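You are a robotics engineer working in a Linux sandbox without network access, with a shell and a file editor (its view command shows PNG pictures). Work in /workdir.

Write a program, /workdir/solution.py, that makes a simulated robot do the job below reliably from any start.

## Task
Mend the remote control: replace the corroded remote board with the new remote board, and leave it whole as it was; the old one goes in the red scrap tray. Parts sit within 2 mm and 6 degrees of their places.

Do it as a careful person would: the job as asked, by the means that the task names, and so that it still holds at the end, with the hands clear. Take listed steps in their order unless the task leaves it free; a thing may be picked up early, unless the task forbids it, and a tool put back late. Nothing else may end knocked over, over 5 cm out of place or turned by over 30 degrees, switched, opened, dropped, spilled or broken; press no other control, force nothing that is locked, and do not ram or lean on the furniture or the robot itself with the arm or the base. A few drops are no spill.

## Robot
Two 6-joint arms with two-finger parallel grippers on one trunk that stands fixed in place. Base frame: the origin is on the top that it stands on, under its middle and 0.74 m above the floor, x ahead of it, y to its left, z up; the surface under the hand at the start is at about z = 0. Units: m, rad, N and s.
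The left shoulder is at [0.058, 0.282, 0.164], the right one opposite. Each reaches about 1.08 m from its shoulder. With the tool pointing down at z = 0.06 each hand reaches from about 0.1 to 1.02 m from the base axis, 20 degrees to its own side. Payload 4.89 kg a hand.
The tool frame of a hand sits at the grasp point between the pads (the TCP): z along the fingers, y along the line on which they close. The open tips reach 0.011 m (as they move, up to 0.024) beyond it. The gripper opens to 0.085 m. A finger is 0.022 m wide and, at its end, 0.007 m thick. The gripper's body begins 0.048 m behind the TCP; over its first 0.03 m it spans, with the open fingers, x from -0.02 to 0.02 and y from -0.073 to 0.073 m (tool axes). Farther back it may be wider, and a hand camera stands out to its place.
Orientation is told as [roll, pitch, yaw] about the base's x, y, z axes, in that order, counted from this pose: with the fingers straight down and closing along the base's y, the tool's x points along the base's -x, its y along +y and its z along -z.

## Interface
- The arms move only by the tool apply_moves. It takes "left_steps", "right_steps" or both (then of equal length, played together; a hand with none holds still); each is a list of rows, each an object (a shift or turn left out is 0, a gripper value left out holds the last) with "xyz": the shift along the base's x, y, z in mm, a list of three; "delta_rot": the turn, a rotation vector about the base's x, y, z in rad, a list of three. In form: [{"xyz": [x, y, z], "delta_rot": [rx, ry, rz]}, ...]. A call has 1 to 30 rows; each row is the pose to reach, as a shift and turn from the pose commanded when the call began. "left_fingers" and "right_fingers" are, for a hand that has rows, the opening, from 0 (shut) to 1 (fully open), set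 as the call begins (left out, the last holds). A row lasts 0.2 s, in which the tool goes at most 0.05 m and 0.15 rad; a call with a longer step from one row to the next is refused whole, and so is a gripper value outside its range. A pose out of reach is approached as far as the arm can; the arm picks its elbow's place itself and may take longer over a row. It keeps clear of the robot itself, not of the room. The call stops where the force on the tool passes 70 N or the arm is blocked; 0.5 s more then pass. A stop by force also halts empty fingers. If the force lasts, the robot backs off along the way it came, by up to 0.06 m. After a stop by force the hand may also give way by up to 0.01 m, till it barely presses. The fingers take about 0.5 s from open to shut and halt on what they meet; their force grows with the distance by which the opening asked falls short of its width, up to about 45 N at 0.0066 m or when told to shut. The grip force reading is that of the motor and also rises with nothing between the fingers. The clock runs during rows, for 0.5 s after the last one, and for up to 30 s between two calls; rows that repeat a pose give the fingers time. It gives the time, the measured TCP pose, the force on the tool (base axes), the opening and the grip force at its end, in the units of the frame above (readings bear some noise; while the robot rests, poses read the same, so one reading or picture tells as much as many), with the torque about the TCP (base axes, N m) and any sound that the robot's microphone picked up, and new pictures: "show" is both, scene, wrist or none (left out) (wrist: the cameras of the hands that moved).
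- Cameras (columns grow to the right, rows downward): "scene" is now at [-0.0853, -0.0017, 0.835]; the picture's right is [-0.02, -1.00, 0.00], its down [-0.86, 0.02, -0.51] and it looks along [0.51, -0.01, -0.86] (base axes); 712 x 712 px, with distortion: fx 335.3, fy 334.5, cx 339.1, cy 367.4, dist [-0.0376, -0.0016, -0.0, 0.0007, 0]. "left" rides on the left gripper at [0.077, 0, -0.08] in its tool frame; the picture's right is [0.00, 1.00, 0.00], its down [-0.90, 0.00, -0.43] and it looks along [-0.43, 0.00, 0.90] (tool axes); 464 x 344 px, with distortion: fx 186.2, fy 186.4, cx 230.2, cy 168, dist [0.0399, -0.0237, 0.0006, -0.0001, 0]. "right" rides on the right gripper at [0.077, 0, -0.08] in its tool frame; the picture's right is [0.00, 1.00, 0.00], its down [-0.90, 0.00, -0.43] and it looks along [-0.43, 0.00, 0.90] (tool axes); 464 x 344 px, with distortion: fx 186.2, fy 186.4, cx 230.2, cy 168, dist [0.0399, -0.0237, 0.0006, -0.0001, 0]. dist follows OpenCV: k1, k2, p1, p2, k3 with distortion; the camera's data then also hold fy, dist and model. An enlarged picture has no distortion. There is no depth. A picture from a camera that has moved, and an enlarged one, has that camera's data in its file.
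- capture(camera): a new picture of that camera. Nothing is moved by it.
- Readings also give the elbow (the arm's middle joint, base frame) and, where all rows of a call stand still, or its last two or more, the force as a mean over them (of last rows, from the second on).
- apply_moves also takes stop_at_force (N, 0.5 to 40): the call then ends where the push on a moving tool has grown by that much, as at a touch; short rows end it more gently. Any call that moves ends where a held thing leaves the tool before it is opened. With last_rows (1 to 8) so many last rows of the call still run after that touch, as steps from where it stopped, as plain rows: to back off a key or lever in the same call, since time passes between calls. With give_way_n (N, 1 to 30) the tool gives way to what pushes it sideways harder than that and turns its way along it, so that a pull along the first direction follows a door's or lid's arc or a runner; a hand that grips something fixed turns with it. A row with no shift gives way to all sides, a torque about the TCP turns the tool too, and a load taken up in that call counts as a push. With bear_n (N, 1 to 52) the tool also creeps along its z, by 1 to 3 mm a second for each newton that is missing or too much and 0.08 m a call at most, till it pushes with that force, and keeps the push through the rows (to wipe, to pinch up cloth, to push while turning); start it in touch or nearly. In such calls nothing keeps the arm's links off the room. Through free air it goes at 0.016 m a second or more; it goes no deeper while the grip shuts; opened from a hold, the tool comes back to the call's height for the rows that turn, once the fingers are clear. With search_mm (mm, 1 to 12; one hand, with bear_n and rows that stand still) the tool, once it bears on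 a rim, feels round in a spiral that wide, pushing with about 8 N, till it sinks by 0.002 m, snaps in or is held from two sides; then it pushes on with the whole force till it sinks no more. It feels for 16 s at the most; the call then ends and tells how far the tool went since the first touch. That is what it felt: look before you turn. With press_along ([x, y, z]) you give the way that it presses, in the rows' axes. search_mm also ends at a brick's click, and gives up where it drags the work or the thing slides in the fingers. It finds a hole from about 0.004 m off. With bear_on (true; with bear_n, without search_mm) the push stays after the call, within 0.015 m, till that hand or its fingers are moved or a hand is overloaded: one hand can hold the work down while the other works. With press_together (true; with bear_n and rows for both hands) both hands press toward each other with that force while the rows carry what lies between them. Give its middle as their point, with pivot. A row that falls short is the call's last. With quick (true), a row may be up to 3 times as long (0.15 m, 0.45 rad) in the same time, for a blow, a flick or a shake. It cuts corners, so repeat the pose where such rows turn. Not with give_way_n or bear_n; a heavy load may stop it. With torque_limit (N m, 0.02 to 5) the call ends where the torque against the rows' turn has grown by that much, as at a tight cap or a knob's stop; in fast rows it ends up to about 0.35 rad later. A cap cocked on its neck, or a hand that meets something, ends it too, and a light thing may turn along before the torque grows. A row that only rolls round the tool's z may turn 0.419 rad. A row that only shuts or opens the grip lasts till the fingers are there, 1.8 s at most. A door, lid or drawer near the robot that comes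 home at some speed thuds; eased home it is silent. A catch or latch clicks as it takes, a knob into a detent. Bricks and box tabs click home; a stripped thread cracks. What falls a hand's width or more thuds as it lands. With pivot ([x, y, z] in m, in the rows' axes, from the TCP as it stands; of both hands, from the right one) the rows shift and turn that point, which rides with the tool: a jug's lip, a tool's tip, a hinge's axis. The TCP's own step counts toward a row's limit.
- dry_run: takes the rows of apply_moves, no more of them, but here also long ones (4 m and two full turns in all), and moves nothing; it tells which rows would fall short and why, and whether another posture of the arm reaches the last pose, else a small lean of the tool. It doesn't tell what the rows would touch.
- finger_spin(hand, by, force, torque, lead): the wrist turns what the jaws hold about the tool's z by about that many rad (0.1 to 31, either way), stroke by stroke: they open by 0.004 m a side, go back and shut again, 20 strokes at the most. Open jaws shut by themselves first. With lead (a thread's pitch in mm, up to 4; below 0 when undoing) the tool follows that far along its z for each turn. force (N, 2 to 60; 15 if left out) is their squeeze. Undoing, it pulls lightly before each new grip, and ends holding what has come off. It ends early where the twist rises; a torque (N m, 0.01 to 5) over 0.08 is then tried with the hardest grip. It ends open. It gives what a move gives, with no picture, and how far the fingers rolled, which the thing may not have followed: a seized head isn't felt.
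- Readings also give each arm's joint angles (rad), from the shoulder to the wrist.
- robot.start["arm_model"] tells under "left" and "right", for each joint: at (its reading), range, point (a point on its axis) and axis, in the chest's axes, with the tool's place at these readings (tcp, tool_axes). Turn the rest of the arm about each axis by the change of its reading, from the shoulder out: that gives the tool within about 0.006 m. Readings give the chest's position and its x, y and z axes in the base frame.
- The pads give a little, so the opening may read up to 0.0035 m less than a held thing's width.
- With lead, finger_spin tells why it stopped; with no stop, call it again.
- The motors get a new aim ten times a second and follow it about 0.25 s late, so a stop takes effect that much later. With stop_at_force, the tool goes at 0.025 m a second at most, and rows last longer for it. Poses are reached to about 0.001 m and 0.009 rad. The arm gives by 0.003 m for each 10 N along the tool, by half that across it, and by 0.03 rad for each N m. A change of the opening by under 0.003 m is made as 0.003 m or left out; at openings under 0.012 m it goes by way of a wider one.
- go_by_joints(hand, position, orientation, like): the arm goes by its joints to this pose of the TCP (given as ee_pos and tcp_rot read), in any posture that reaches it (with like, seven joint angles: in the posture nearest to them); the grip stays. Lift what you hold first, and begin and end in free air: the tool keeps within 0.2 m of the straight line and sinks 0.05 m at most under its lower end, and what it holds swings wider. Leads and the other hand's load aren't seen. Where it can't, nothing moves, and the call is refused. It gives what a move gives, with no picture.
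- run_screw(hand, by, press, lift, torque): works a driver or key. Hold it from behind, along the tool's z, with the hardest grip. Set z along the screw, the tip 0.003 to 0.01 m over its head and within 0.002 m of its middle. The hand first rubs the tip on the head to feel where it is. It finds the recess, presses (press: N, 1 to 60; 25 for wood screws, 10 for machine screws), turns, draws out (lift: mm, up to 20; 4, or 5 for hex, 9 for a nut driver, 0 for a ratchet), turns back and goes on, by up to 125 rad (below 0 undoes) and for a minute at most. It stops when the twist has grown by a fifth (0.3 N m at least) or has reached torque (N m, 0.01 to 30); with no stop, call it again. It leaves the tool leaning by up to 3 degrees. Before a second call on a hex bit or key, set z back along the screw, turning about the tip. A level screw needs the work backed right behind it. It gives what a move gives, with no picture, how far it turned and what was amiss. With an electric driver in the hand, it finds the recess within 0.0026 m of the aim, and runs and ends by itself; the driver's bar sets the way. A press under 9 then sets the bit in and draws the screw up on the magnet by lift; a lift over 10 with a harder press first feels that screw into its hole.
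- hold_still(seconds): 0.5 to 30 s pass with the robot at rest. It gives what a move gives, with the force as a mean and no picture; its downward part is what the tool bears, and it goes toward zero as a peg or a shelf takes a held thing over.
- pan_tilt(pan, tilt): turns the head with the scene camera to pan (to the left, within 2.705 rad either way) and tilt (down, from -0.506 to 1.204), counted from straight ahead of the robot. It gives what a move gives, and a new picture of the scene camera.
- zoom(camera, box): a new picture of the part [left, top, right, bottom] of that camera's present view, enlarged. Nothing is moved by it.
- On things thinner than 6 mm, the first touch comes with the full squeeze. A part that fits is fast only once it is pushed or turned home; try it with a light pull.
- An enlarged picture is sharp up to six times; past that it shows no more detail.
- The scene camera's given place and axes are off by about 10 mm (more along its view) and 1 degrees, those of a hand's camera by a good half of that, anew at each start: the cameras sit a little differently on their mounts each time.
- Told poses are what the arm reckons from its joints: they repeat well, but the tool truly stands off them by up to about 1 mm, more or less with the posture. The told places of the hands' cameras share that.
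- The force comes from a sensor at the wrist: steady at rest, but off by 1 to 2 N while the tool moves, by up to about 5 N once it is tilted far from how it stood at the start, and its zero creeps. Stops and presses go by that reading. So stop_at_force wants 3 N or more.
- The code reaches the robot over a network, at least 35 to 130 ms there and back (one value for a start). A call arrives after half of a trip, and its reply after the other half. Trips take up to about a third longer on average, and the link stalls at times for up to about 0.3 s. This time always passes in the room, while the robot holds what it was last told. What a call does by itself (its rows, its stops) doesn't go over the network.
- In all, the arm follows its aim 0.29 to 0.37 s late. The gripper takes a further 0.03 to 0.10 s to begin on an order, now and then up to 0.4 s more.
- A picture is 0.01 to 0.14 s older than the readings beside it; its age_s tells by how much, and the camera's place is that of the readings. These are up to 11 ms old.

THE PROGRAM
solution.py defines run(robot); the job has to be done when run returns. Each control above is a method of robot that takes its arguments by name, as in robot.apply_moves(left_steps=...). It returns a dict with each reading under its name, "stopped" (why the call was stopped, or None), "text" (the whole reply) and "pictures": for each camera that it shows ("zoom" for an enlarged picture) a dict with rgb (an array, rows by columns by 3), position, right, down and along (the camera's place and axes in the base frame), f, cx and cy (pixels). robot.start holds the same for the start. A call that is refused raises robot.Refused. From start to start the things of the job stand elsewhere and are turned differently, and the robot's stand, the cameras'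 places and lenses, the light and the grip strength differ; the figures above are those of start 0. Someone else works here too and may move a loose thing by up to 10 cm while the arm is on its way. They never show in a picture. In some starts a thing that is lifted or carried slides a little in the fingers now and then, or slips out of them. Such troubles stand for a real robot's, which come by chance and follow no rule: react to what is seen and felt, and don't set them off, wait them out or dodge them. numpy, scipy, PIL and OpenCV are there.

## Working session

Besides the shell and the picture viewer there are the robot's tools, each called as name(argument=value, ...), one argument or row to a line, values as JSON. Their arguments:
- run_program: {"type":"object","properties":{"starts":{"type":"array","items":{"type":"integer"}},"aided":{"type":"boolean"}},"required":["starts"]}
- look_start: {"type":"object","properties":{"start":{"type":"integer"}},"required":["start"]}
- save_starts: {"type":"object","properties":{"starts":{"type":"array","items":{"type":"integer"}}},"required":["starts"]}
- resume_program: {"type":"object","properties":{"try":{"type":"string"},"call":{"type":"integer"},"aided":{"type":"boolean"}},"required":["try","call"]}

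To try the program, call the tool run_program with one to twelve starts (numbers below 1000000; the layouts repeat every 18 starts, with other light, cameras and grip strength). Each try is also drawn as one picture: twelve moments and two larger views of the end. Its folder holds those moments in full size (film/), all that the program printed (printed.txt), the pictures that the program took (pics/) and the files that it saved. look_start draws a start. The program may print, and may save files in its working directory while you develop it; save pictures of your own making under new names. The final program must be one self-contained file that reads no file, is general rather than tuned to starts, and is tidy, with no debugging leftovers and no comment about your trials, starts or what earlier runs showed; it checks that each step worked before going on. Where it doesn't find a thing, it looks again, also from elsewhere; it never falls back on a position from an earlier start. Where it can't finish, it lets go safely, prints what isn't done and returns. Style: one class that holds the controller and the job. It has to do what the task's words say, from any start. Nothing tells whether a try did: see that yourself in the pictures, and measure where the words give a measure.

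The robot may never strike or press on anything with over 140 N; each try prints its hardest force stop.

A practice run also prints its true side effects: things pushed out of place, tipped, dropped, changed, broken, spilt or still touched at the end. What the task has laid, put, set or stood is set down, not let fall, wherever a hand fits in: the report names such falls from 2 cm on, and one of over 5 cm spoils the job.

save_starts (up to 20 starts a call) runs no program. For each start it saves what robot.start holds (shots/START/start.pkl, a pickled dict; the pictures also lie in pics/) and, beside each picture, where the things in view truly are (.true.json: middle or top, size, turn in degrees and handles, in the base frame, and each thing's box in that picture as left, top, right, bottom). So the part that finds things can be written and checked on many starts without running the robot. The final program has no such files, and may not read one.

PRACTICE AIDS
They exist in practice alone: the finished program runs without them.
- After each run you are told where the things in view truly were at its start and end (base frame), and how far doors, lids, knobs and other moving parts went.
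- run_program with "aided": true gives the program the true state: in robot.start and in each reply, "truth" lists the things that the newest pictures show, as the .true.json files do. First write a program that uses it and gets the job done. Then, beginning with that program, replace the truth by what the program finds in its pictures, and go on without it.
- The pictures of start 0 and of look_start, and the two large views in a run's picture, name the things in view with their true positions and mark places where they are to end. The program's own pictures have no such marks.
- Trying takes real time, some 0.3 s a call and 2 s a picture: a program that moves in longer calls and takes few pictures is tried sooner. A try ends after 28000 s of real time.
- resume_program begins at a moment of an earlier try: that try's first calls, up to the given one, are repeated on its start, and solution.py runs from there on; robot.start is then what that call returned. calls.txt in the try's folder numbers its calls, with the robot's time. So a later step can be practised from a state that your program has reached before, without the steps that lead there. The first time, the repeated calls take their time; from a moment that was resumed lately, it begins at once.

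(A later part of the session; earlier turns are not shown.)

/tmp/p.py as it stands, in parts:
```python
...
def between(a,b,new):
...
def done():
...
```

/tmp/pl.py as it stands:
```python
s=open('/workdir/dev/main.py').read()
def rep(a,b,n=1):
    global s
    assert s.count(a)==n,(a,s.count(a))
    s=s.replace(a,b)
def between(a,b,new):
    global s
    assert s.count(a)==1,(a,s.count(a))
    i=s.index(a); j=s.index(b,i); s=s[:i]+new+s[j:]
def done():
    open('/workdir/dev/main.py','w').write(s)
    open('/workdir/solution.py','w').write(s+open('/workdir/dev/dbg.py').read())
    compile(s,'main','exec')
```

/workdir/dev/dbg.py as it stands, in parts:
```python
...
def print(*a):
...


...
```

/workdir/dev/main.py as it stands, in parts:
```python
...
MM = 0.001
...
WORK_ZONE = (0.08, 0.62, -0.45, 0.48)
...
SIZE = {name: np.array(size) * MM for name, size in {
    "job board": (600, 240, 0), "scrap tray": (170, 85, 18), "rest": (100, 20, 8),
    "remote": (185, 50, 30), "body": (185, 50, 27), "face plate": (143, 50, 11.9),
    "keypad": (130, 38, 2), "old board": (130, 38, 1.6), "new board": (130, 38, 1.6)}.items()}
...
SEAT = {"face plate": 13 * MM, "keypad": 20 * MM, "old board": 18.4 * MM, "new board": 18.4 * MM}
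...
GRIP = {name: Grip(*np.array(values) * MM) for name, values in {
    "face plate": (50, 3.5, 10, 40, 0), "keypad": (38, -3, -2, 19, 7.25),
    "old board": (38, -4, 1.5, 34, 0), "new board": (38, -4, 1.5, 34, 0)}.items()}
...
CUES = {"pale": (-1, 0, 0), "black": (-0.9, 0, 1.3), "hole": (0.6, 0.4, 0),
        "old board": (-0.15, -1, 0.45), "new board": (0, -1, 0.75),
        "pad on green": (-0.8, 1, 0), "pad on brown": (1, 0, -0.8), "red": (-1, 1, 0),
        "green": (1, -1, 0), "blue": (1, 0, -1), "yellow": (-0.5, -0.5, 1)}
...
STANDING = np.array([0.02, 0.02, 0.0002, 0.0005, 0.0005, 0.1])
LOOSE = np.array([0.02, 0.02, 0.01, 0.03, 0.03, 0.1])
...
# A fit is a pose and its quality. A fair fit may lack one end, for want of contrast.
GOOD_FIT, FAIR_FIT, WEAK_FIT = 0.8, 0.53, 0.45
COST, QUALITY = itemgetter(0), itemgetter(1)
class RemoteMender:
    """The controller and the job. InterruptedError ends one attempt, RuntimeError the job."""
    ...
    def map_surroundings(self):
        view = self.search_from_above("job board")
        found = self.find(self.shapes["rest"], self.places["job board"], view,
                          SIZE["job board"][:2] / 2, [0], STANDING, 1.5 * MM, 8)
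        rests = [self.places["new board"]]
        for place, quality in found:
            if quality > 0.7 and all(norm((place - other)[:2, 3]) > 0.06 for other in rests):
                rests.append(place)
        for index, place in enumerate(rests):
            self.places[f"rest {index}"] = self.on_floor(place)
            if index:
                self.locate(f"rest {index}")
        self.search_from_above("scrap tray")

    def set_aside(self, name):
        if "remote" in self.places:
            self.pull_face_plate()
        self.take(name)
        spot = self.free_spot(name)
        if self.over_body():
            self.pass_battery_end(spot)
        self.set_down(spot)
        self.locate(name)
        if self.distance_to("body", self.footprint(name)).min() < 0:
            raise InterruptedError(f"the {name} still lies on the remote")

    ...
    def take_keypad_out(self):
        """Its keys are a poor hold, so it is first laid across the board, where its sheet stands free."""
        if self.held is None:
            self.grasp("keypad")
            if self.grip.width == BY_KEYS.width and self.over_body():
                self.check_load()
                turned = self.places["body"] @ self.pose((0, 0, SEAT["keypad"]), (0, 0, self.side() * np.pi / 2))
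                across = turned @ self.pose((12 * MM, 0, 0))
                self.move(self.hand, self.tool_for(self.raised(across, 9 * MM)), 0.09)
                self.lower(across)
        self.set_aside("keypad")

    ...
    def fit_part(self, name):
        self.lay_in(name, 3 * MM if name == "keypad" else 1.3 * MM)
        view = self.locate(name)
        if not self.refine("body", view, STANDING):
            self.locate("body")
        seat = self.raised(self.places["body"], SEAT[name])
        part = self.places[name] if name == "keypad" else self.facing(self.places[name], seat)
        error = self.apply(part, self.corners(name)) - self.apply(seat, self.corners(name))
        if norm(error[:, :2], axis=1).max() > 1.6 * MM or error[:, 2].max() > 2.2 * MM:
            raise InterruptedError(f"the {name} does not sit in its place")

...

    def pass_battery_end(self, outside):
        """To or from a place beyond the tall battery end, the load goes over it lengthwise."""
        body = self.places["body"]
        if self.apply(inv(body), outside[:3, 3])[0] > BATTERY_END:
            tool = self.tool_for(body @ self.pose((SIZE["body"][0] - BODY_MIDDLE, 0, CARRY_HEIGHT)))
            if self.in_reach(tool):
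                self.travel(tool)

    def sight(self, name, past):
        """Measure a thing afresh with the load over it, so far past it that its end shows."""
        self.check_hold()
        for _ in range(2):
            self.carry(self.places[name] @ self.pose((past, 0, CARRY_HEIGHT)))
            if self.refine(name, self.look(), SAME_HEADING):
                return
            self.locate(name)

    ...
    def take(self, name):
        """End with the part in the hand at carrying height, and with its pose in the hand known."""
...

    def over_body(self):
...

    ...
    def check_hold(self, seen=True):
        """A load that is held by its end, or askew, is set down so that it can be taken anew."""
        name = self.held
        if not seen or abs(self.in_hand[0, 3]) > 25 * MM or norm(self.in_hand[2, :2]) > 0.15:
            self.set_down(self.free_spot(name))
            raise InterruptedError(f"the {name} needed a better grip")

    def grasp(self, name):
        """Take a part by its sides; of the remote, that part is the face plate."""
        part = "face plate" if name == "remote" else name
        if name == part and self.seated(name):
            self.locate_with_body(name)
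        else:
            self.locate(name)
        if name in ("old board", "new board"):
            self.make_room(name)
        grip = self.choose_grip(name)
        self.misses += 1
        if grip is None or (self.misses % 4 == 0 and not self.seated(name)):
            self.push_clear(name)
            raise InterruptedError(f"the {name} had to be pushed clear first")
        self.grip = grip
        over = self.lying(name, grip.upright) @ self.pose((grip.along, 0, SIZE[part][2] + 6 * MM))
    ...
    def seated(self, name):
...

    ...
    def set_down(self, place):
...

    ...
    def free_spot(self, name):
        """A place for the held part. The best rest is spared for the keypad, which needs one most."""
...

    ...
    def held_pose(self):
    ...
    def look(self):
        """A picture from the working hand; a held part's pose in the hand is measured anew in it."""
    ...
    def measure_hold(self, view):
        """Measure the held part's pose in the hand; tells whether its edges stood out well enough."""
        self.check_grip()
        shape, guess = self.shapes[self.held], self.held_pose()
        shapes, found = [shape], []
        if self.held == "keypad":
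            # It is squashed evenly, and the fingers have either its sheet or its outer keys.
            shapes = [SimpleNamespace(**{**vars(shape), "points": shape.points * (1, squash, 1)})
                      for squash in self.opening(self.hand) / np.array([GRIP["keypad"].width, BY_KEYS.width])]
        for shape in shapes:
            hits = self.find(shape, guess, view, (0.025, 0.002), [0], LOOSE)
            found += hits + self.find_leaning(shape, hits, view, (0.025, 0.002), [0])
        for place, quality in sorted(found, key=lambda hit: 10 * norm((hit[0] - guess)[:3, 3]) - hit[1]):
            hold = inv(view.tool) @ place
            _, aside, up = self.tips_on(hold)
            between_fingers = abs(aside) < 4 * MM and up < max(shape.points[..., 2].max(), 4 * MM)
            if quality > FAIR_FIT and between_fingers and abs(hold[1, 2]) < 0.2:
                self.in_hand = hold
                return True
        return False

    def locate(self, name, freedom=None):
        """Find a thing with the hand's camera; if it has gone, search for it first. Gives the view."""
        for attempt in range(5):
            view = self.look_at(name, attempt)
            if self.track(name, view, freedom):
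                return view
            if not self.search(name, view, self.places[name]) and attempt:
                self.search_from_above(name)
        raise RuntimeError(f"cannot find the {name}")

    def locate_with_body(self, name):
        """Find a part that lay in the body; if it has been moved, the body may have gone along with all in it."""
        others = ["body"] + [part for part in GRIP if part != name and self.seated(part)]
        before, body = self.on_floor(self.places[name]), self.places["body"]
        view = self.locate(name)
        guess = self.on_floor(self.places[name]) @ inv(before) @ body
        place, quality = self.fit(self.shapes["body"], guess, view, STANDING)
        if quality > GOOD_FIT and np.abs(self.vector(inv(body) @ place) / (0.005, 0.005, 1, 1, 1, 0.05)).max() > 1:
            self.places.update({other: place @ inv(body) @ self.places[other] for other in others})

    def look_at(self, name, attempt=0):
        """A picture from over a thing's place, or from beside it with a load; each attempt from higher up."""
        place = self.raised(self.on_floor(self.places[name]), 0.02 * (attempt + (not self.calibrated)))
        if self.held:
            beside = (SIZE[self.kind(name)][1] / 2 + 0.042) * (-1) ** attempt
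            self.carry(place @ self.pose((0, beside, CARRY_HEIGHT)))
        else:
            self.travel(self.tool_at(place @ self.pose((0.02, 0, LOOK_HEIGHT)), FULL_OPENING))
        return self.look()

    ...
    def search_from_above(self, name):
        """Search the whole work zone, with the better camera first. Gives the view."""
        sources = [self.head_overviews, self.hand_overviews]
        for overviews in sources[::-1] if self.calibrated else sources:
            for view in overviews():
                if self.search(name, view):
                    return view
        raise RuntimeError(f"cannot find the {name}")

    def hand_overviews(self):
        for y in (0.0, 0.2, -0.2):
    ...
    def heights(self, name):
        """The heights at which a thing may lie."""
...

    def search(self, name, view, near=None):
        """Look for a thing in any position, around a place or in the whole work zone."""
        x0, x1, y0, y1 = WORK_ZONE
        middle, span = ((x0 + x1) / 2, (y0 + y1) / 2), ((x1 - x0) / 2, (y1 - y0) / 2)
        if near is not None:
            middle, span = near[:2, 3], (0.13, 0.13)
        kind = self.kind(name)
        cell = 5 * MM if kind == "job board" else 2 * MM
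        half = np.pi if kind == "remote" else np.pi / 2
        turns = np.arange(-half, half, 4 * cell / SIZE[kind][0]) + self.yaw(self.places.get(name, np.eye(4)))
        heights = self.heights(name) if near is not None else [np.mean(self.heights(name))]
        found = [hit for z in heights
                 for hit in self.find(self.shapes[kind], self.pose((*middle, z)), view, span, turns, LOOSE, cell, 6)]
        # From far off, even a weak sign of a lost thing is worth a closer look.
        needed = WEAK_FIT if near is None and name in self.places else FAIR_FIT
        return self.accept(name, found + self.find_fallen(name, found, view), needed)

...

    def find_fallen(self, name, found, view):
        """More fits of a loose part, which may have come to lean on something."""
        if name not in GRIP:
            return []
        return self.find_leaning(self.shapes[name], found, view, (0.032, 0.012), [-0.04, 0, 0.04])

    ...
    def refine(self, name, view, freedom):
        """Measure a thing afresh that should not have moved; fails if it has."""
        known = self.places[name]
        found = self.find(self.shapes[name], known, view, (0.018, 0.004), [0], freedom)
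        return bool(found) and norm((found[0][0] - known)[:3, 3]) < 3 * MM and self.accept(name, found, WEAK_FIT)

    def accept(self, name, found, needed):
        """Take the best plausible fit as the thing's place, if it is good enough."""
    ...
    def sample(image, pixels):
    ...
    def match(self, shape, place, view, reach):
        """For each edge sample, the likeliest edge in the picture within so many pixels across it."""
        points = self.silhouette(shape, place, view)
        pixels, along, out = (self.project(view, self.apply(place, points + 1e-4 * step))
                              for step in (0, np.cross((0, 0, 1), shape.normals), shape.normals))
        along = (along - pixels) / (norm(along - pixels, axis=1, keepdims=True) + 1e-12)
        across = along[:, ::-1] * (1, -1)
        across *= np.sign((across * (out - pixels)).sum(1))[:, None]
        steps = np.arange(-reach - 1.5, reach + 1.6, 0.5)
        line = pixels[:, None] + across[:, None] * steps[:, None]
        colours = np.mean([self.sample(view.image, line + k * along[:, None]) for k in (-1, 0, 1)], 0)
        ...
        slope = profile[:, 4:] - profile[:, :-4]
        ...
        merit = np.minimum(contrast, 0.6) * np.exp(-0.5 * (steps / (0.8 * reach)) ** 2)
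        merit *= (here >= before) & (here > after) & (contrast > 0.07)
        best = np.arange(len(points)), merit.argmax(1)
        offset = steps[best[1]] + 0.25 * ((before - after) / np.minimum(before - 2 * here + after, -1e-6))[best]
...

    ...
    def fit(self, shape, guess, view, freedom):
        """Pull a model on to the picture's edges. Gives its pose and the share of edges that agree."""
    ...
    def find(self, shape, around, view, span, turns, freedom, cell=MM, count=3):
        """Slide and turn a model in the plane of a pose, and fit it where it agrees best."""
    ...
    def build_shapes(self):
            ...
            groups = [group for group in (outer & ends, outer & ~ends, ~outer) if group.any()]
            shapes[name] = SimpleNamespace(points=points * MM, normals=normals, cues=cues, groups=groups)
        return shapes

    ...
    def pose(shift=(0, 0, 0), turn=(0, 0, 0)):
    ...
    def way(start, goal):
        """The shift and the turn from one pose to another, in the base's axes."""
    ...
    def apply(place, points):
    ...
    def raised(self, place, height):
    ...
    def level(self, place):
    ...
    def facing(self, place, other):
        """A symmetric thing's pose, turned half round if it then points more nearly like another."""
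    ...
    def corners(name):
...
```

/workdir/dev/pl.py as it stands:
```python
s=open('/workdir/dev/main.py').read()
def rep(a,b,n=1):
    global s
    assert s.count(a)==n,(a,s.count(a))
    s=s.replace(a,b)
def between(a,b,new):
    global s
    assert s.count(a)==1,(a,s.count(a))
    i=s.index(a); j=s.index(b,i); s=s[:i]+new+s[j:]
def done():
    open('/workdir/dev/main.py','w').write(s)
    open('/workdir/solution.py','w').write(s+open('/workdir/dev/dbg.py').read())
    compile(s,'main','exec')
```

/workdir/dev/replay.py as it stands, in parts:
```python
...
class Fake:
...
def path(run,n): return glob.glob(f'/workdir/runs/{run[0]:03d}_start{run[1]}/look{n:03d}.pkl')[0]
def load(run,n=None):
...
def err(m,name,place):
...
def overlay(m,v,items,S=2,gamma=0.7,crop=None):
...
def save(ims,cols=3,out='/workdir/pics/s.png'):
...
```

View /workdir/pics/s.png

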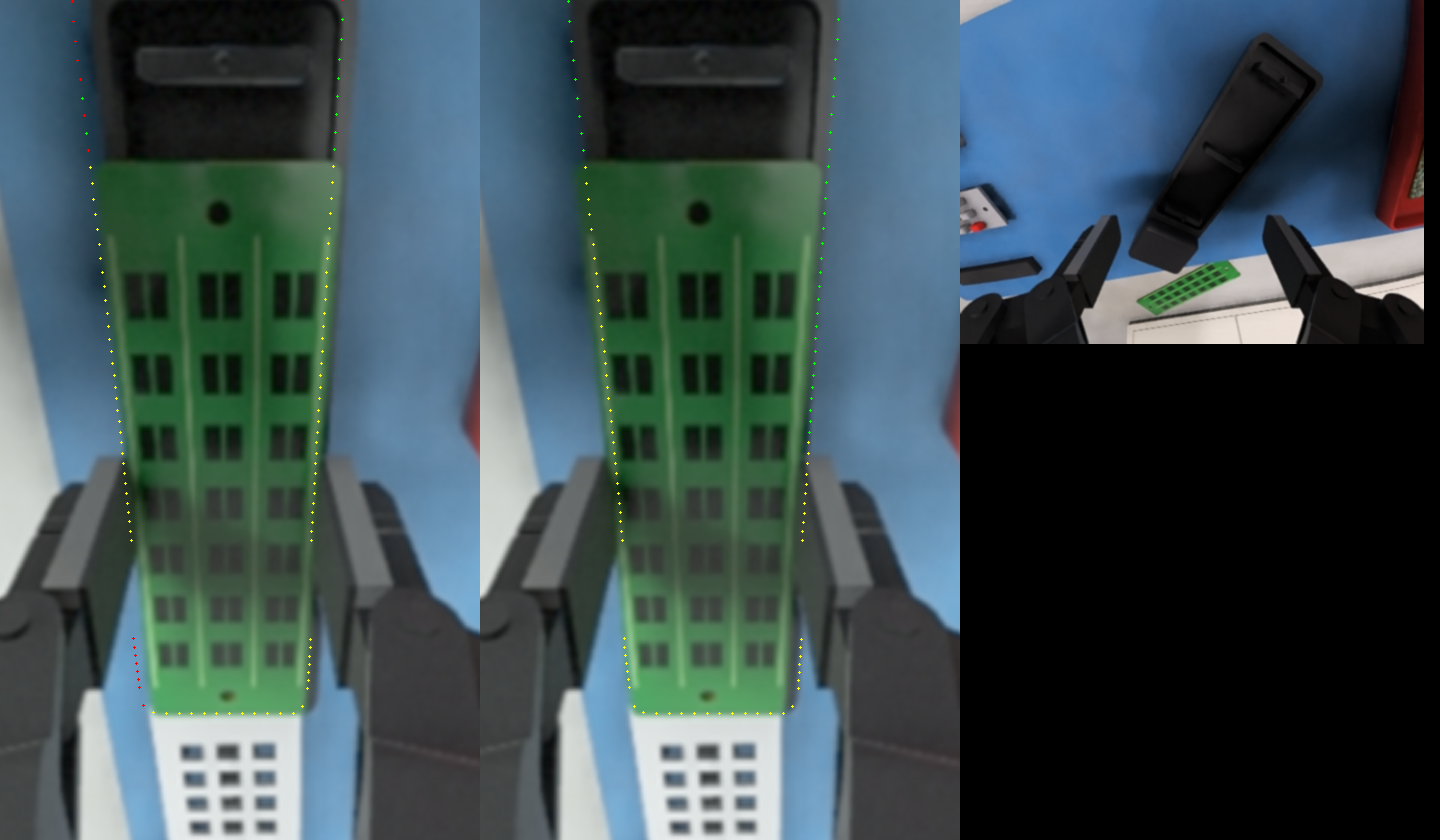

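```bash
cd /workdir; cat > /tmp/b.py <<'EOF'
import sys,re,os; sys.path.insert(0,'/workdir/dev')
os.environ['OMP_NUM_THREADS']='1'
from replay import *
from multiprocessing import Pool
cv2.setNumThreads(1)
jobs=[]
for d in sorted(glob.glob('/workdir/runs/0[456]*_start*')):
    r,s=map(int,re.search(r'(\d+)_start(\d+)',d).groups())
    if r not in (49,52,54,56,60,61,66) or not os.path.exists(d+'/log.txt'): continue
    n=0
    for l in open(d+'/log.txt'):
        g=re.match(r'  #(\d+)',l)
        if g: n=int(g.group(1)); continue
        g=re.match(r' (REJECT|ACCEPT) \[(.*?)\] body at \[(.*?)\] yaw (\S+) .*ERR xy \[(.*?)\] z (\S+) yaw (\S+)',l)
        if g and os.path.exists(f'{d}/look{n:03d}.pkl'):
            q=max(map(float,g.group(2).split(',')))
            e=norm(list(map(float,g.group(5).split())))
            if q>0.44: jobs.append((r,s,n,q,list(map(float,g.group(3).split())),float(g.group(4)),e))
print(len(jobs))
def f(j):
    r,s,n,q,at,yaw,e=j
    state,rep,truth=pickle.load(open(path((r,s),n),'rb'))
    m=RemoteMender(Fake(rep))
    for k,v in state.items(): setattr(m,k,v)
    m.measure_hold=lambda v:True
    v=m.look()
    p=m.pose(np.array(at)*MM,(0,0,np.radians(yaw)))
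    fd=m.match(m.shapes['body'],p,v,2.5)
    if len(fd.pixels)<5: return None
    ins=m.sample(v.image,(fd.pixels-2*fd.across)[None])[0]; out=m.sample(v.image,(fd.pixels+2*fd.across)[None])[0]
    ratio=ins[:,0]/(out.max(1)+1)
    return j,np.round(np.percentile(ratio,[25,50,75,90]),2)
with Pool(2) as P: R=[x for x in P.map(f,jobs) if x]
T=[x for x in R if x[0][6]<8]; F=[x for x in R if x[0][6]>20]
print(len(T),len(F))
print('true',np.percentile([x[1] for x in T],[50,90,99,100],axis=0))
for x in sorted(T,key=lambda x:-x[1][1])[:6]: print(x[0][:4],x[1])
print('false')
for x in sorted(F,key=lambda x:x[1][1])[:40]: print(x[0][:4],round(x[0][6]),x[1])
EOF
time python3 /tmp/b.py | cut -c1-120 | head -70
```

```text
919
867 47
true [[0.28   0.37   0.48   0.57  ]
 [0.36   0.5    0.63   0.77  ]
 [0.4668 0.6502 0.89   1.0634]
 [0.53   0.9    1.08   1.27  ]]
(56, 29, 399, 0.62) [0.29 0.9  1.08 1.14]
(56, 29, 399, 0.52) [0.25 0.89 1.08 1.15]
(56, 29, 401, 0.67) [0.28 0.88 1.04 1.1 ]
(56, 29, 394, 0.52) [0.29 0.82 1.02 1.08]
(60, 35, 551, 0.95) [0.44 0.78 0.93 0.99]
(60, 35, 557, 0.95) [0.43 0.78 0.92 0.99]
false
(66, 21, 494, 0.51) 44 [0.15 0.2  0.39 0.44]
(66, 21, 805, 0.55) 46 [0.26 0.31 0.33 0.39]
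(66, 21, 817, 0.55) 40 [0.25 0.31 0.34 0.82]
(66, 21, 821, 0.6) 40 [0.26 0.31 0.33 0.8 ]
(66, 21, 518, 0.62) 44 [0.2  0.32 0.34 0.79]
(66, 21, 799, 0.56) 40 [0.28 0.33 0.55 0.74]
(66, 19, 258, 0.47) 39 [0.3  0.37 0.39 0.42]
(66, 19, 258, 0.47) 54 [0.32 0.37 0.4  0.45]
(66, 21, 747, 0.53) 47 [0.35 0.38 0.44 0.74]
(66, 21, 801, 0.62) 41 [0.37 0.4  0.43 0.82]
(66, 21, 514, 0.62) 44 [0.35 0.41 0.43 0.63]
(66, 21, 749, 0.59) 45 [0.46 0.49 0.66 0.72]
(66, 21, 745, 0.58) 51 [0.45 0.5  0.62 0.66]
(66, 21, 760, 0.59) 44 [0.47 0.51 0.65 0.73]
(56, 26, 601, 0.56) 374 [0.32 0.53 0.73 0.73]
(66, 21, 232, 0.51) 277 [0.73 0.77 0.94 1.  ]
(66, 18, 276, 0.86) 141 [0.69 0.87 1.18 1.42]
(66, 18, 284, 0.45) 102 [0.94 1.03 1.07 1.47]
(66, 30, 297, 0.71) 85 [0.81 1.07 1.2  1.24]
(66, 21, 281, 0.52) 237 [0.76 1.09 1.14 1.56]
(66, 30, 255, 0.59) 85 [0.92 1.1  1.16 1.21]
(66, 30, 301, 0.72) 85 [0.78 1.12 1.21 1.24]
(66, 30, 220, 0.47) 81 [0.76 1.13 1.2  1.25]
(66, 30, 195, 0.52) 81 [1.05 1.14 1.21 1.24]
(66, 30, 217, 0.62) 82 [1.06 1.14 1.19 1.22]
(66, 30, 234, 0.51) 83 [1.12 1.17 1.23 1.3 ]
(66, 30, 270, 0.49) 85 [1.07 1.17 1.23 1.28]
(66, 30, 316, 0.46) 85 [1.07 1.17 1.23 1.27]
(66, 21, 257, 0.54) 237 [0.9  1.18 2.05 2.18]
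(66, 30, 266, 0.49) 85 [1.07 1.18 1.25 1.29]
(66, 18, 280, 0.66) 141 [1.06 1.19 1.43 1.69]
(66, 30, 238, 0.48) 81 [1.13 1.19 1.24 1.29]
(66, 30, 320, 0.48) 83 [1.15 1.2  1.24 1.29]
(66, 30, 340, 0.67) 83 [1.14 1.2  1.25 1.29]
(66, 21, 240, 0.56) 277 [0.9  1.23 1.62 2.45]
(66, 21, 279, 0.45) 282 [0.53 1.23 1.44 2.06]
(66, 18, 286, 0.6) 141 [1.12 1.24 1.44 1.72]
(66, 21, 262, 0.69) 276 [1.07 1.32 1.7  1.8 ]
(66, 18, 284, 0.46) 143 [0.29 1.36 1.83 2.65]
(66, 21, 235, 0.65) 276 [1.17 1.38 1.67 1.92]
real	0m15.225s
user	0m26.240s
sys	0m1.074s
```

```bash
cd /workdir; grep -h "ACCEPT.*rest [0-9]\|REJECT.*rest [0-9]" runs/0[456]*/log.txt | sed 's/^ [A-Z]* \[\([0-9.]*\).*/\1/' | sort -n | awk '{a[NR]=$1}END{print NR,a[1],a[2],a[3],a[5],a[10],a[int(NR/2)]}'
cat dev/pl.py - > /tmp/p.py <<'EOF'
# no detour
rep('''        spot = self.free_spot(name)
        if self.over_body():
            self.pass_battery_end(spot)
        self.set_down(spot)
''','''        self.set_down(self.free_spot(name))
''')
rep('''        if self.held is None:
            self.track("body", self.look_at("body"))
        self.take(name)
        self.pass_battery_end(self.held_pose())
''','''        self.take(name)
''')
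between('    def pass_battery_end(','    def sight(','')
between('    def locate_with_body(','    def look_at(','')
rep('''        if name == part and self.seated(name):
            self.locate_with_body(name)
        else:
            self.locate(name)
''','''        if name != "remote":
            # The body may have been moved; it may also be hidden by a fallen part.
            self.track("body", self.look_at("body"))
        self.locate(name)
''')
rep('''        view = self.locate(name)
        if not self.refine("body", view, STANDING):
            self.locate("body")
        seat = self.raised(self.places["body"], SEAT[name])
        part = self.places[name] if name == "keypad" else self.facing(self.places[name], seat)
        error = self.apply(part, self.corners(name)) - self.apply(seat, self.corners(name))
''','''        view = self.locate(name)
        part = self.places[name] if name == "keypad" else self.facing(self.places[name], self.places["body"])
        if not self.refine("body", view, STANDING):
            self.locate("body")
        seat = self.raised(self.places["body"], SEAT[name])
        error = self.apply(part, self.corners(name)) - self.apply(seat, self.corners(name))
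''')
between('    def locate(self','    def look_at(','''    def locate(self, name, freedom=None):
        """Find a thing with the hand's camera; if it has moved, look again from over it. Gives the view."""
        for attempt in range(5):
            expected, view = self.places[name], self.look_at(name, attempt)
            if self.track(name, view, freedom):
                if norm((self.places[name] - expected)[:2, 3]) < 0.035 or attempt > 2:
                    return view
            elif attempt:
                self.search_from_above(name)
        raise RuntimeError(f"cannot find the {name}")

''')
rep('''        sources = [self.head_overviews, self.hand_overviews]
        for overviews in sources[::-1] if self.calibrated else sources:
            for view in overviews():
                if self.search(name, view):
                    return view
''','''        sources = [self.head_overviews, self.hand_overviews]
        for overviews in sources[::-1] if self.calibrated else sources:
            for view in overviews():
                found = self.sweep(name, view, WORK_ZONE, [np.mean(self.heights(name))], LOOSE)
                # From far off, even a weak sign of a lost thing is worth a closer look.
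                if self.accept(name, found, WEAK_FIT if name in self.places else FAIR_FIT):
                    return view
''')
between('    def search(self','    def find_fallen(','''    def sweep(self, name, view, zone, heights, freedom):
        """Fits of a thing that may lie anywhere in a zone, turned any way."""
        x0, x1, y0, y1 = zone
        middle, span = ((x0 + x1) / 2, (y0 + y1) / 2), ((x1 - x0) / 2, (y1 - y0) / 2)
        kind = self.kind(name)
        cell = 5 * MM if kind == "job board" else 2 * MM
        half = np.pi if kind == "remote" else np.pi / 2
        turns = np.arange(-half, half, 4 * cell / SIZE[kind][0]) + self.yaw(self.places.get(name, np.eye(4)))
        found = [hit for z in heights
                 for hit in self.find(self.shapes[kind], self.pose((*middle, z)), view, span, turns, freedom, cell, 6)]
        return found + self.find_fallen(name, found, view)

    def track(self, name, view, freedom=None):
        """Find a thing about where it is thought to be; if the fit there is doubtful, look farther round."""
        if freedom is None:
            freedom = LOOSE if name in GRIP else STANDING
        guess, found = self.level(self.places[name]), []
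        own = [] if freedom is STANDING else [guess[2, 3]]
        for z in own + self.heights(name):
            guess[2, 3] = z
            found += self.find(self.shapes[self.kind(name)], guess, view, (0.03, 0.03),
                               np.arange(-3, 4) * 0.025, freedom)
            if max(map(QUALITY, found)) > GOOD_FIT:
                break
        found += self.find_fallen(name, found, view)
        if max(map(QUALITY, found)) < SURE_FIT:
            zone = np.repeat(guess[:2, 3], 2) + (-0.13, 0.13, -0.13, 0.13)
            found += self.sweep(name, view, zone, self.heights(name), freedom)
        return self.accept(name, found, FAIR_FIT)

''')
rep('''        known = self.places[name]
        found = self.find(self.shapes[name], known, view, (0.018, 0.004), [0], freedom)
        return bool(found) and norm((found[0][0] - known)[:3, 3]) < 3 * MM and self.accept(name, found, WEAK_FIT)
''','''        shape, known = self.shapes[name], self.places[name]
        found = self.find(shape, known, view, (0.018, 0.004), [0], freedom) + [self.fit(shape, known, view, freedom)]
        best = max(found, key=QUALITY)
        return norm((best[0] - known)[:3, 3]) < 3 * MM and self.accept(name, [best], WEAK_FIT)
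''')
rep('''            return False
        self.places[name] = place if name''','''            return False
        if name == "body":
            # What lies in it has moved with it.
            for part in [part for part in GRIP if self.seated(part)]:
                self.places[part] = place @ inv(self.places["body"]) @ self.places[part]
        self.places[name] = place if name''')
rep('''GOOD_FIT, FAIR_FIT, WEAK_FIT = 0.8, 0.53, 0.45''','''GOOD_FIT, SURE_FIT, FAIR_FIT, WEAK_FIT = 0.8, 0.7, 0.53, 0.45''')
rep('if quality > 0.7 and all(norm','if quality > SURE_FIT and all(norm')
rep('''        merit *= (here >= before) & (here > after) & (contrast > 0.07)
''','''        too_bright = shape.dark[:, None] & (colours[:, :-6, 0] > 0.85 * colours[:, 6:].max(2))
        merit *= (here >= before) & (here > after) & (contrast > 0.07) & ~too_bright
''')
rep('''            shapes[name] = SimpleNamespace(points=points * MM, normals=normals, cues=cues, groups=groups)
''','''            shapes[name] = SimpleNamespace(points=points * MM, normals=normals, cues=cues, groups=groups,
                                           dark=(cues == CUES["black"]).all(1))
''')
done()
EOF
python3 /tmp/p.py; awk 'length>120{print FILENAME": "FNR": "length}' dev/main.py; grep -n "self.search(" dev/main.py
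cat > /tmp/b2.py <<'EOF'
import sys,re,os; sys.path.insert(0,'/workdir/dev')
os.environ['OMP_NUM_THREADS']='1'
from replay import *
from multiprocessing import Pool
cv2.setNumThreads(1)
jobs=[]
for d in sorted(glob.glob('/workdir/runs/0[456]*_start*')):
    r,s=map(int,re.search(r'(\d+)_start(\d+)',d).groups())
    if r not in (49,52,54,56,60,61,66) or not os.path.exists(d+'/log.txt'): continue
    n=0
    for l in open(d+'/log.txt'):
        g=re.match(r'  #(\d+)',l)
        if g: n=int(g.group(1)); continue
        g=re.match(r' (REJECT|ACCEPT) \[(.*?)\] (body|remote|rest .) at \[(.*?)\] yaw (\S+) (?:.*ERR xy \[(.*?)\])?',l)
        if g and os.path.exists(f'{d}/look{n:03d}.pkl') and n>33:
            q=max(map(float,g.group(2).split(',')))
            e=norm(list(map(float,g.group(6).split()))) if g.group(6) else 0
            if q>0.44: jobs.append((r,s,n,q,g.group(3),list(map(float,g.group(4).split())),float(g.group(5)),e))
def f(j):
    r,s,n,q,name,at,yaw,e=j
    state,rep,truth=pickle.load(open(path((r,s),n),'rb'))
    m=RemoteMender(Fake(rep))
    for k,v in state.items(): setattr(m,k,v)
    m.measure_hold=lambda v:True
    v=m.look()
    p=m.pose(np.array(at)*MM,(0,0,np.radians(yaw))); sh=m.shapes[m.kind(name)]
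    p1,q1=m.fit(sh,p,v,STANDING); sh.dark=sh.dark&False
    p0,q0=m.fit(sh,p,v,STANDING)
    return (r,s,n,name,round(e),round(float(q0),2),round(float(q1),2),round(float(norm((p1-p0)[:3,3])*1000),2))
with Pool(2) as P: R=[x for x in P.map(f,jobs) if x]
T=[x for x in R if x[4]<8]; F=[x for x in R if x[4]>60]
print(len(T),len(F))
for nm in ('body','remote','rest'):
    A=np.array([(x[5]-x[6],x[7]) for x in T if x[3].startswith(nm)]); print(nm,len(A),np.percentile(A,[50,90,99,100],axis=0).T)
for x in sorted(T,key=lambda x:x[6]-x[5])[:14]: print(x)
print('false',[(x[5],x[6]) for x in F])
EOF
time python3 /tmp/b2.py
```

```text
417 0.59 0.64 0.72 0.92 0.96 1.0
1324 33
body 867 [[0.     0.05   0.2    0.48  ]
 [0.     0.01   0.1302 0.83  ]]
remote 292 [[0.   0.   0.02 0.03]
 [0.   0.   0.01 0.03]]
rest 165 [[0.     0.     0.0536 0.07  ]
 [0.     0.     0.01   0.02  ]]
(60, 35, 551, 'body', 1, 0.95, 0.47, 0.18)
(60, 35, 557, 'body', 1, 0.95, 0.52, 0.15)
(56, 29, 420, 'body', 1, 0.94, 0.68, 0.04)
(52, 51, 192, 'body', 1, 0.81, 0.58, 0.01)
(66, 20, 282, 'body', 1, 1.0, 0.77, 0.11)
(52, 51, 228, 'body', 1, 0.81, 0.59, 0.12)
(56, 29, 399, 'body', 6, 0.53, 0.32, 0.01)
(56, 29, 401, 'body', 6, 0.67, 0.47, 0.04)
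(54, 34, 279, 'body', 1, 1.0, 0.8, 0.05)
(56, 29, 399, 'body', 7, 0.6, 0.4, 0.01)
(56, 34, 255, 'body', 1, 1.0, 0.8, 0.06)
(56, 29, 394, 'body', 6, 0.53, 0.34, 0.04)
(52, 49, 172, 'body', 1, 1.0, 0.81, 0.19)
(52, 51, 259, 'body', 1, 0.69, 0.5, 0.04)
false [(0.55, 0.55), (0.86, 0.33), (0.6, 0.11), (0.65, 0.14), (0.46, 0.24), (0.45, 0.13), (0.6, 0.12), (0.51, 0.33), (0.74, 0.06), (0.49, 0.11), (0.58, 0.21), (0.54, 0.11), (0.55, 0.09), (0.7, 0.12), (0.49, 0.11), (0.45, 0.12), (0.51, 0.23), (0.65, 0.05), (0.62, 0.15), (0.73, 0.09), (0.52, 0.19), (0.62, 0.07), (0.59, 0.07), (0.51, 0.07), (0.47, 0.03), (0.64, 0.1), (0.51, 0.12), (0.49, 0.09), (0.71, 0.32), (0.72, 0.31), (0.47, 0.12), (0.48, 0.05), (0.65, 0.2)]
real	0m38.282s
user	1m12.815s
sys	0m1.654s
```

```bash
cd /workdir; cat > /tmp/a.py <<'EOF'
import sys; sys.path.insert(0,'/workdir/dev')
from replay import *
ims=[]
for run,n in (((52,51),259),((52,51),192),((60,35),551),((66,20),282),((52,49),172)):
    m,v=load(run,n)
    k=m.places['body']; sh=m.shapes['body']
    p,q=m.fit(sh,k,v,STANDING); f=m.match(sh,p,v,2.5)
    print(q,err(m,'body',p),[(int(f.close[g].sum()),int(f.seen[g].sum()),int(g.sum())) for g in sh.groups])
    ims.append(overlay(m,v,[('body',p)],S=2,gamma=1,crop=(140,0,320,300)))
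save(ims,5)
EOF
python3 /tmp/a.py; grep -H "ACCEPT.*rest [0-9]\|REJECT.*rest [0-9]" runs/0[456]*/log.txt | grep "\[0\.[5-7][0-9]*," | head -5 | cut -c1-160
```

```text
0.46875 [ 0.3  0.8 -0.5  0.4] [(32, 32, 46), (7, 12, 96)]
0.546875 [ 0.1  1.2 -0.5  0.1] [(30, 32, 46), (10, 18, 96)]
0.5426829268292683 [-0.8  0.7  1.7 -0.3] [(31, 31, 46), (16, 41, 96)]
0.7749999999999999 [ 0.   0.8 -2.  -0.2] [(31, 31, 46), (28, 40, 96)]
0.8083106884057971 [0.6 0.2 0.1 0.1] [(36, 46, 46), (85, 96, 96)]
runs/042_start31/log.txt: REJECT [0.59, 0.55, 0.51] rest 2 at [ 180.3 -129.5    7.1] yaw -91.4 tilt 0.0
runs/042_start31/log.txt: ACCEPT [0.72, 0.62, 0.61, 0.47] rest 2 at [ 179.7 -129.5    4.7] yaw -91.8 tilt 0.1
runs/042_start31/log.txt: ACCEPT [0.64, 0.64, 0.21] rest 2 at [ 181.9 -129.7    7.1] yaw -92.3 tilt 0.0
```

View /workdir/pics/s.png

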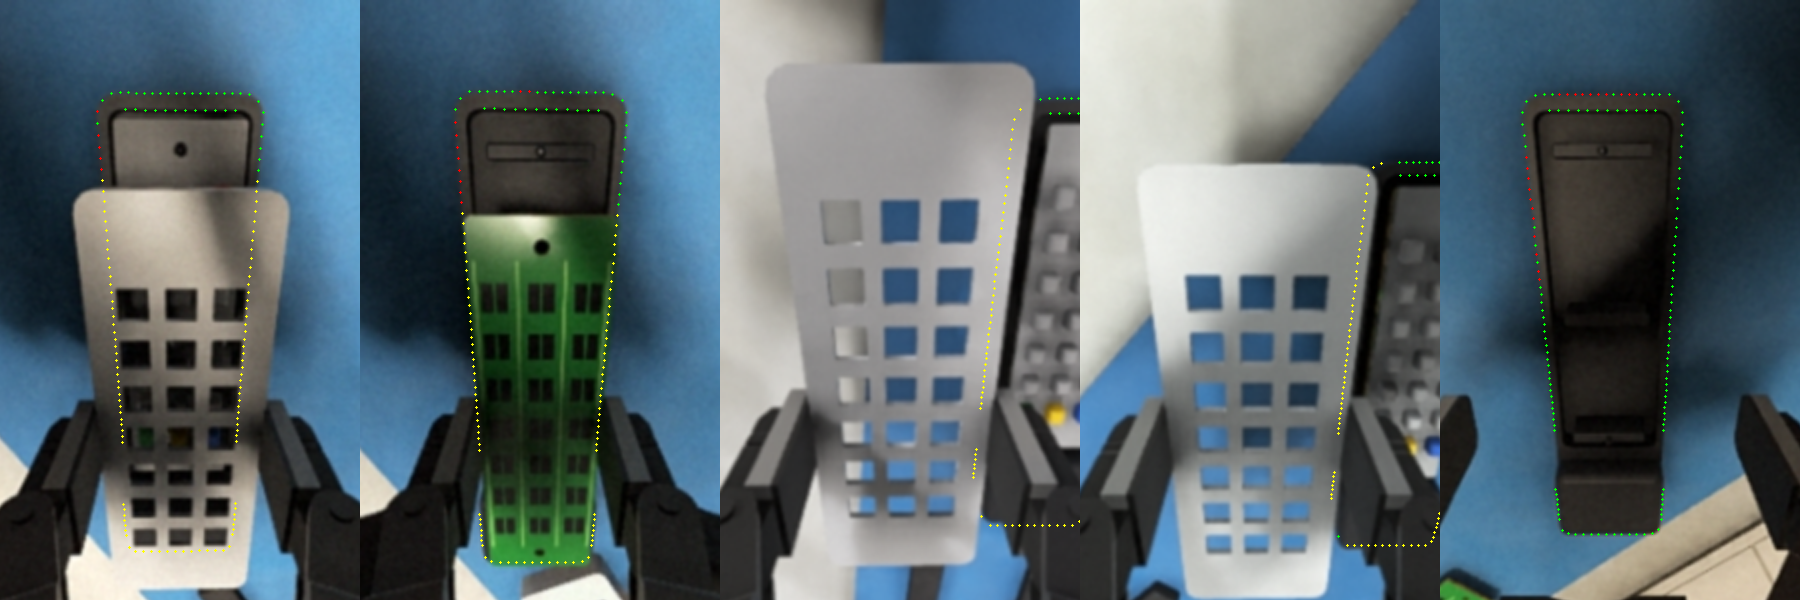

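```bash
cd /workdir; cat dev/pl.py - > /tmp/p.py <<'EOF'
rep('''(colours[:, :-6, 0] > 0.85 * colours[:, 6:].max(2))''','''(colours[:, :-6, 0] > 0.5 * view.brightness)''')
rep('''            image=cv2.GaussianBlur(''','''            brightness=np.percentile(picture["rgb"].max(2), 75),
            image=cv2.GaussianBlur(''')
done()
EOF
python3 /tmp/p.py
python3 - <<'EOF'
s=open('/tmp/b2.py').read()
i=s.index("    p1,q1=m.fit"); 
s=s[:i]+'''    b=v.brightness; Q=[]
    for k in (100,0.7,0.6,0.5,0.4):
        v.brightness=2*k*b; Q.append(round(float(m.fit(sh,p,v,STANDING)[1]),2))
    return (r,s,n,name,round(e),Q)
with Pool(2) as P: R=[x for x in P.map(f,jobs) if x]
T=[x for x in R if x[4]<8]; F=[x for x in R if x[4]>60]
for nm in ('body','remote','rest'):
    A=np.array([x[5] for x in T if x[3].startswith(nm)]); print(nm,len(A)); print(np.percentile(A[:,:1]-A[:,1:],[90,99,100],axis=0))
for x in sorted(T,key=lambda x:x[5][3]-x[5][0])[:10]: print(x)
print('false'); 
for x in sorted(F,key=lambda x:-x[5][3])[:10]: print(x)
'''
open('/tmp/b3.py','w').write(s)
EOF
time python3 /tmp/b3.py
```

```text
body 867
[[0.     0.     0.     0.01  ]
 [0.08   0.1636 0.25   0.2834]
 [0.5    0.68   0.68   0.68  ]]
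remote 292
[[0.   0.   0.   0.  ]
 [0.   0.   0.   0.  ]
 [0.01 0.01 0.01 0.01]]
rest 165
[[0. 0. 0. 0.]
 [0. 0. 0. 0.]
 [0. 0. 0. 0.]]
(60, 35, 551, 'body', 1, [0.95, 0.45, 0.29, 0.27, 0.27])
(60, 35, 557, 'body', 1, [0.95, 0.47, 0.27, 0.27, 0.27])
(60, 35, 555, 'body', 1, [0.62, 0.54, 0.29, 0.27, 0.27])
(66, 20, 282, 'body', 1, [1.0, 0.9, 0.79, 0.65, 0.46])
(56, 29, 420, 'body', 1, [0.94, 0.65, 0.61, 0.61, 0.6])
(60, 35, 549, 'body', 1, [0.57, 0.5, 0.31, 0.27, 0.27])
(60, 35, 555, 'body', 2, [0.54, 0.48, 0.29, 0.27, 0.27])
(66, 25, 320, 'body', 1, [1.0, 1.0, 1.0, 0.74, 0.72])
(56, 29, 397, 'body', 0, [0.81, 0.81, 0.75, 0.56, 0.37])
(60, 35, 549, 'body', 1, [0.52, 0.49, 0.29, 0.27, 0.27])
false
(66, 30, 220, 'body', 81, [0.59, 0.59, 0.59, 0.64, 0.35])
(66, 30, 255, 'body', 85, [0.64, 0.64, 0.64, 0.64, 0.47])
(66, 30, 340, 'body', 83, [0.65, 0.65, 0.65, 0.64, 0.35])
(66, 18, 276, 'body', 141, [0.86, 0.82, 0.68, 0.57, 0.32])
(66, 30, 238, 'body', 81, [0.47, 0.49, 0.52, 0.5, 0.36])
(66, 30, 234, 'body', 83, [0.51, 0.49, 0.46, 0.44, 0.37])
(66, 30, 266, 'body', 85, [0.51, 0.48, 0.46, 0.44, 0.36])
(66, 30, 297, 'body', 85, [0.71, 0.45, 0.44, 0.44, 0.15])
(66, 30, 270, 'body', 85, [0.49, 0.48, 0.45, 0.43, 0.39])
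(66, 30, 316, 'body', 85, [0.47, 0.46, 0.44, 0.43, 0.37])
real	1m2.351s
user	2m1.725s
sys	0m1.529s
```

```bash
cd /workdir; cat dev/pl.py - > /tmp/p.py <<'EOF'
rep('''        too_bright = shape.dark[:, None] & (colours[:, :-6, 0] > 0.5 * view.brightness)
''','')
rep(' & ~too_bright','')
rep('''            brightness=np.percentile(picture["rgb"].max(2), 75),
''','')
rep('''            weights=np.minimum(contrast[best] / 0.25, 1)[hit], seen=seen, close=hit & close)
''','''            weights=np.minimum(contrast[best] / 0.25, 1)[hit], seen=seen, close=hit & close,
            dark=hit & (colours[:, 0, 0] < 0.6 * colours[:, -1].max(1)))
''')
rep('''        found = self.match(shape, place, view, 2.5)
''','''        found = self.match(shape, place, view, 2.5)
        if shape.black and found.dark.sum() < 0.25 * len(found.points):
            return place, 0
''')
rep('''            shapes[name] = SimpleNamespace(points=points * MM, normals=normals, cues=cues, groups=groups,
                                           dark=(cues == CUES["black"]).all(1))
''','''            shapes[name] = SimpleNamespace(
                points=points * MM, normals=normals, cues=cues, groups=groups, black=name == "body")
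''')
done()
EOF
python3 /tmp/p.py
python3 - <<'EOF'
s=open('/tmp/b2.py').read()
s=s.replace("(body|remote|rest .) at","(body) at").replace("(49,52,54,56,60,61,66)","(43,45,49,52,54,56,60,61,66)")
i=s.index("    p1,q1=m.fit"); 
s=s[:i]+'''    sh.black=False
    p,q=m.fit(sh,p,v,STANDING); fd=m.match(sh,p,v,2.5)
    return (r,s,n,round(e),round(float(q),2),round(float(fd.dark.sum()/max(1,len(fd.points))),2))
with Pool(2) as P: R=[x for x in P.map(f,jobs) if x]
T=[x for x in R if x[3]<8]; F=[x for x in R if x[3]>60]
print(len(T),np.percentile([x[5] for x in T],[0,1,10,50]))
for x in sorted(T,key=lambda x:x[5])[:10]: print(x)
print('false',len(F)); 
for x in sorted(F,key=lambda x:-x[5])[:10]: print(x)
'''
open('/tmp/b3.py','w').write(s)
EOF
time python3 /tmp/b3.py
```

```text
1100 [0.16   0.3299 0.67   0.9   ]
(43, 38, 171, 1, 1.0, 0.16)
(56, 29, 397, 0, 0.81, 0.16)
(56, 34, 255, 1, 1.0, 0.21)
(52, 49, 188, 1, 1.0, 0.24)
(52, 49, 278, 1, 0.62, 0.25)
(52, 51, 259, 1, 0.69, 0.26)
(52, 51, 192, 1, 0.81, 0.3)
(60, 35, 557, 1, 0.95, 0.3)
(54, 23, 425, 2, 1.0, 0.31)
(60, 35, 551, 1, 0.95, 0.31)
false 33
(56, 26, 601, 374, 0.55, 0.63)
(66, 21, 279, 282, 0.45, 0.38)
(66, 18, 284, 143, 0.46, 0.35)
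(66, 30, 255, 85, 0.64, 0.19)
(66, 18, 276, 141, 0.86, 0.16)
(66, 21, 257, 237, 0.54, 0.1)
(66, 30, 220, 81, 0.59, 0.08)
(66, 27, 296, 183, 0.73, 0.06)
(66, 27, 292, 182, 0.62, 0.05)
(66, 30, 195, 81, 0.52, 0.05)
real	0m21.799s
user	0m40.741s
sys	0m1.058s
```

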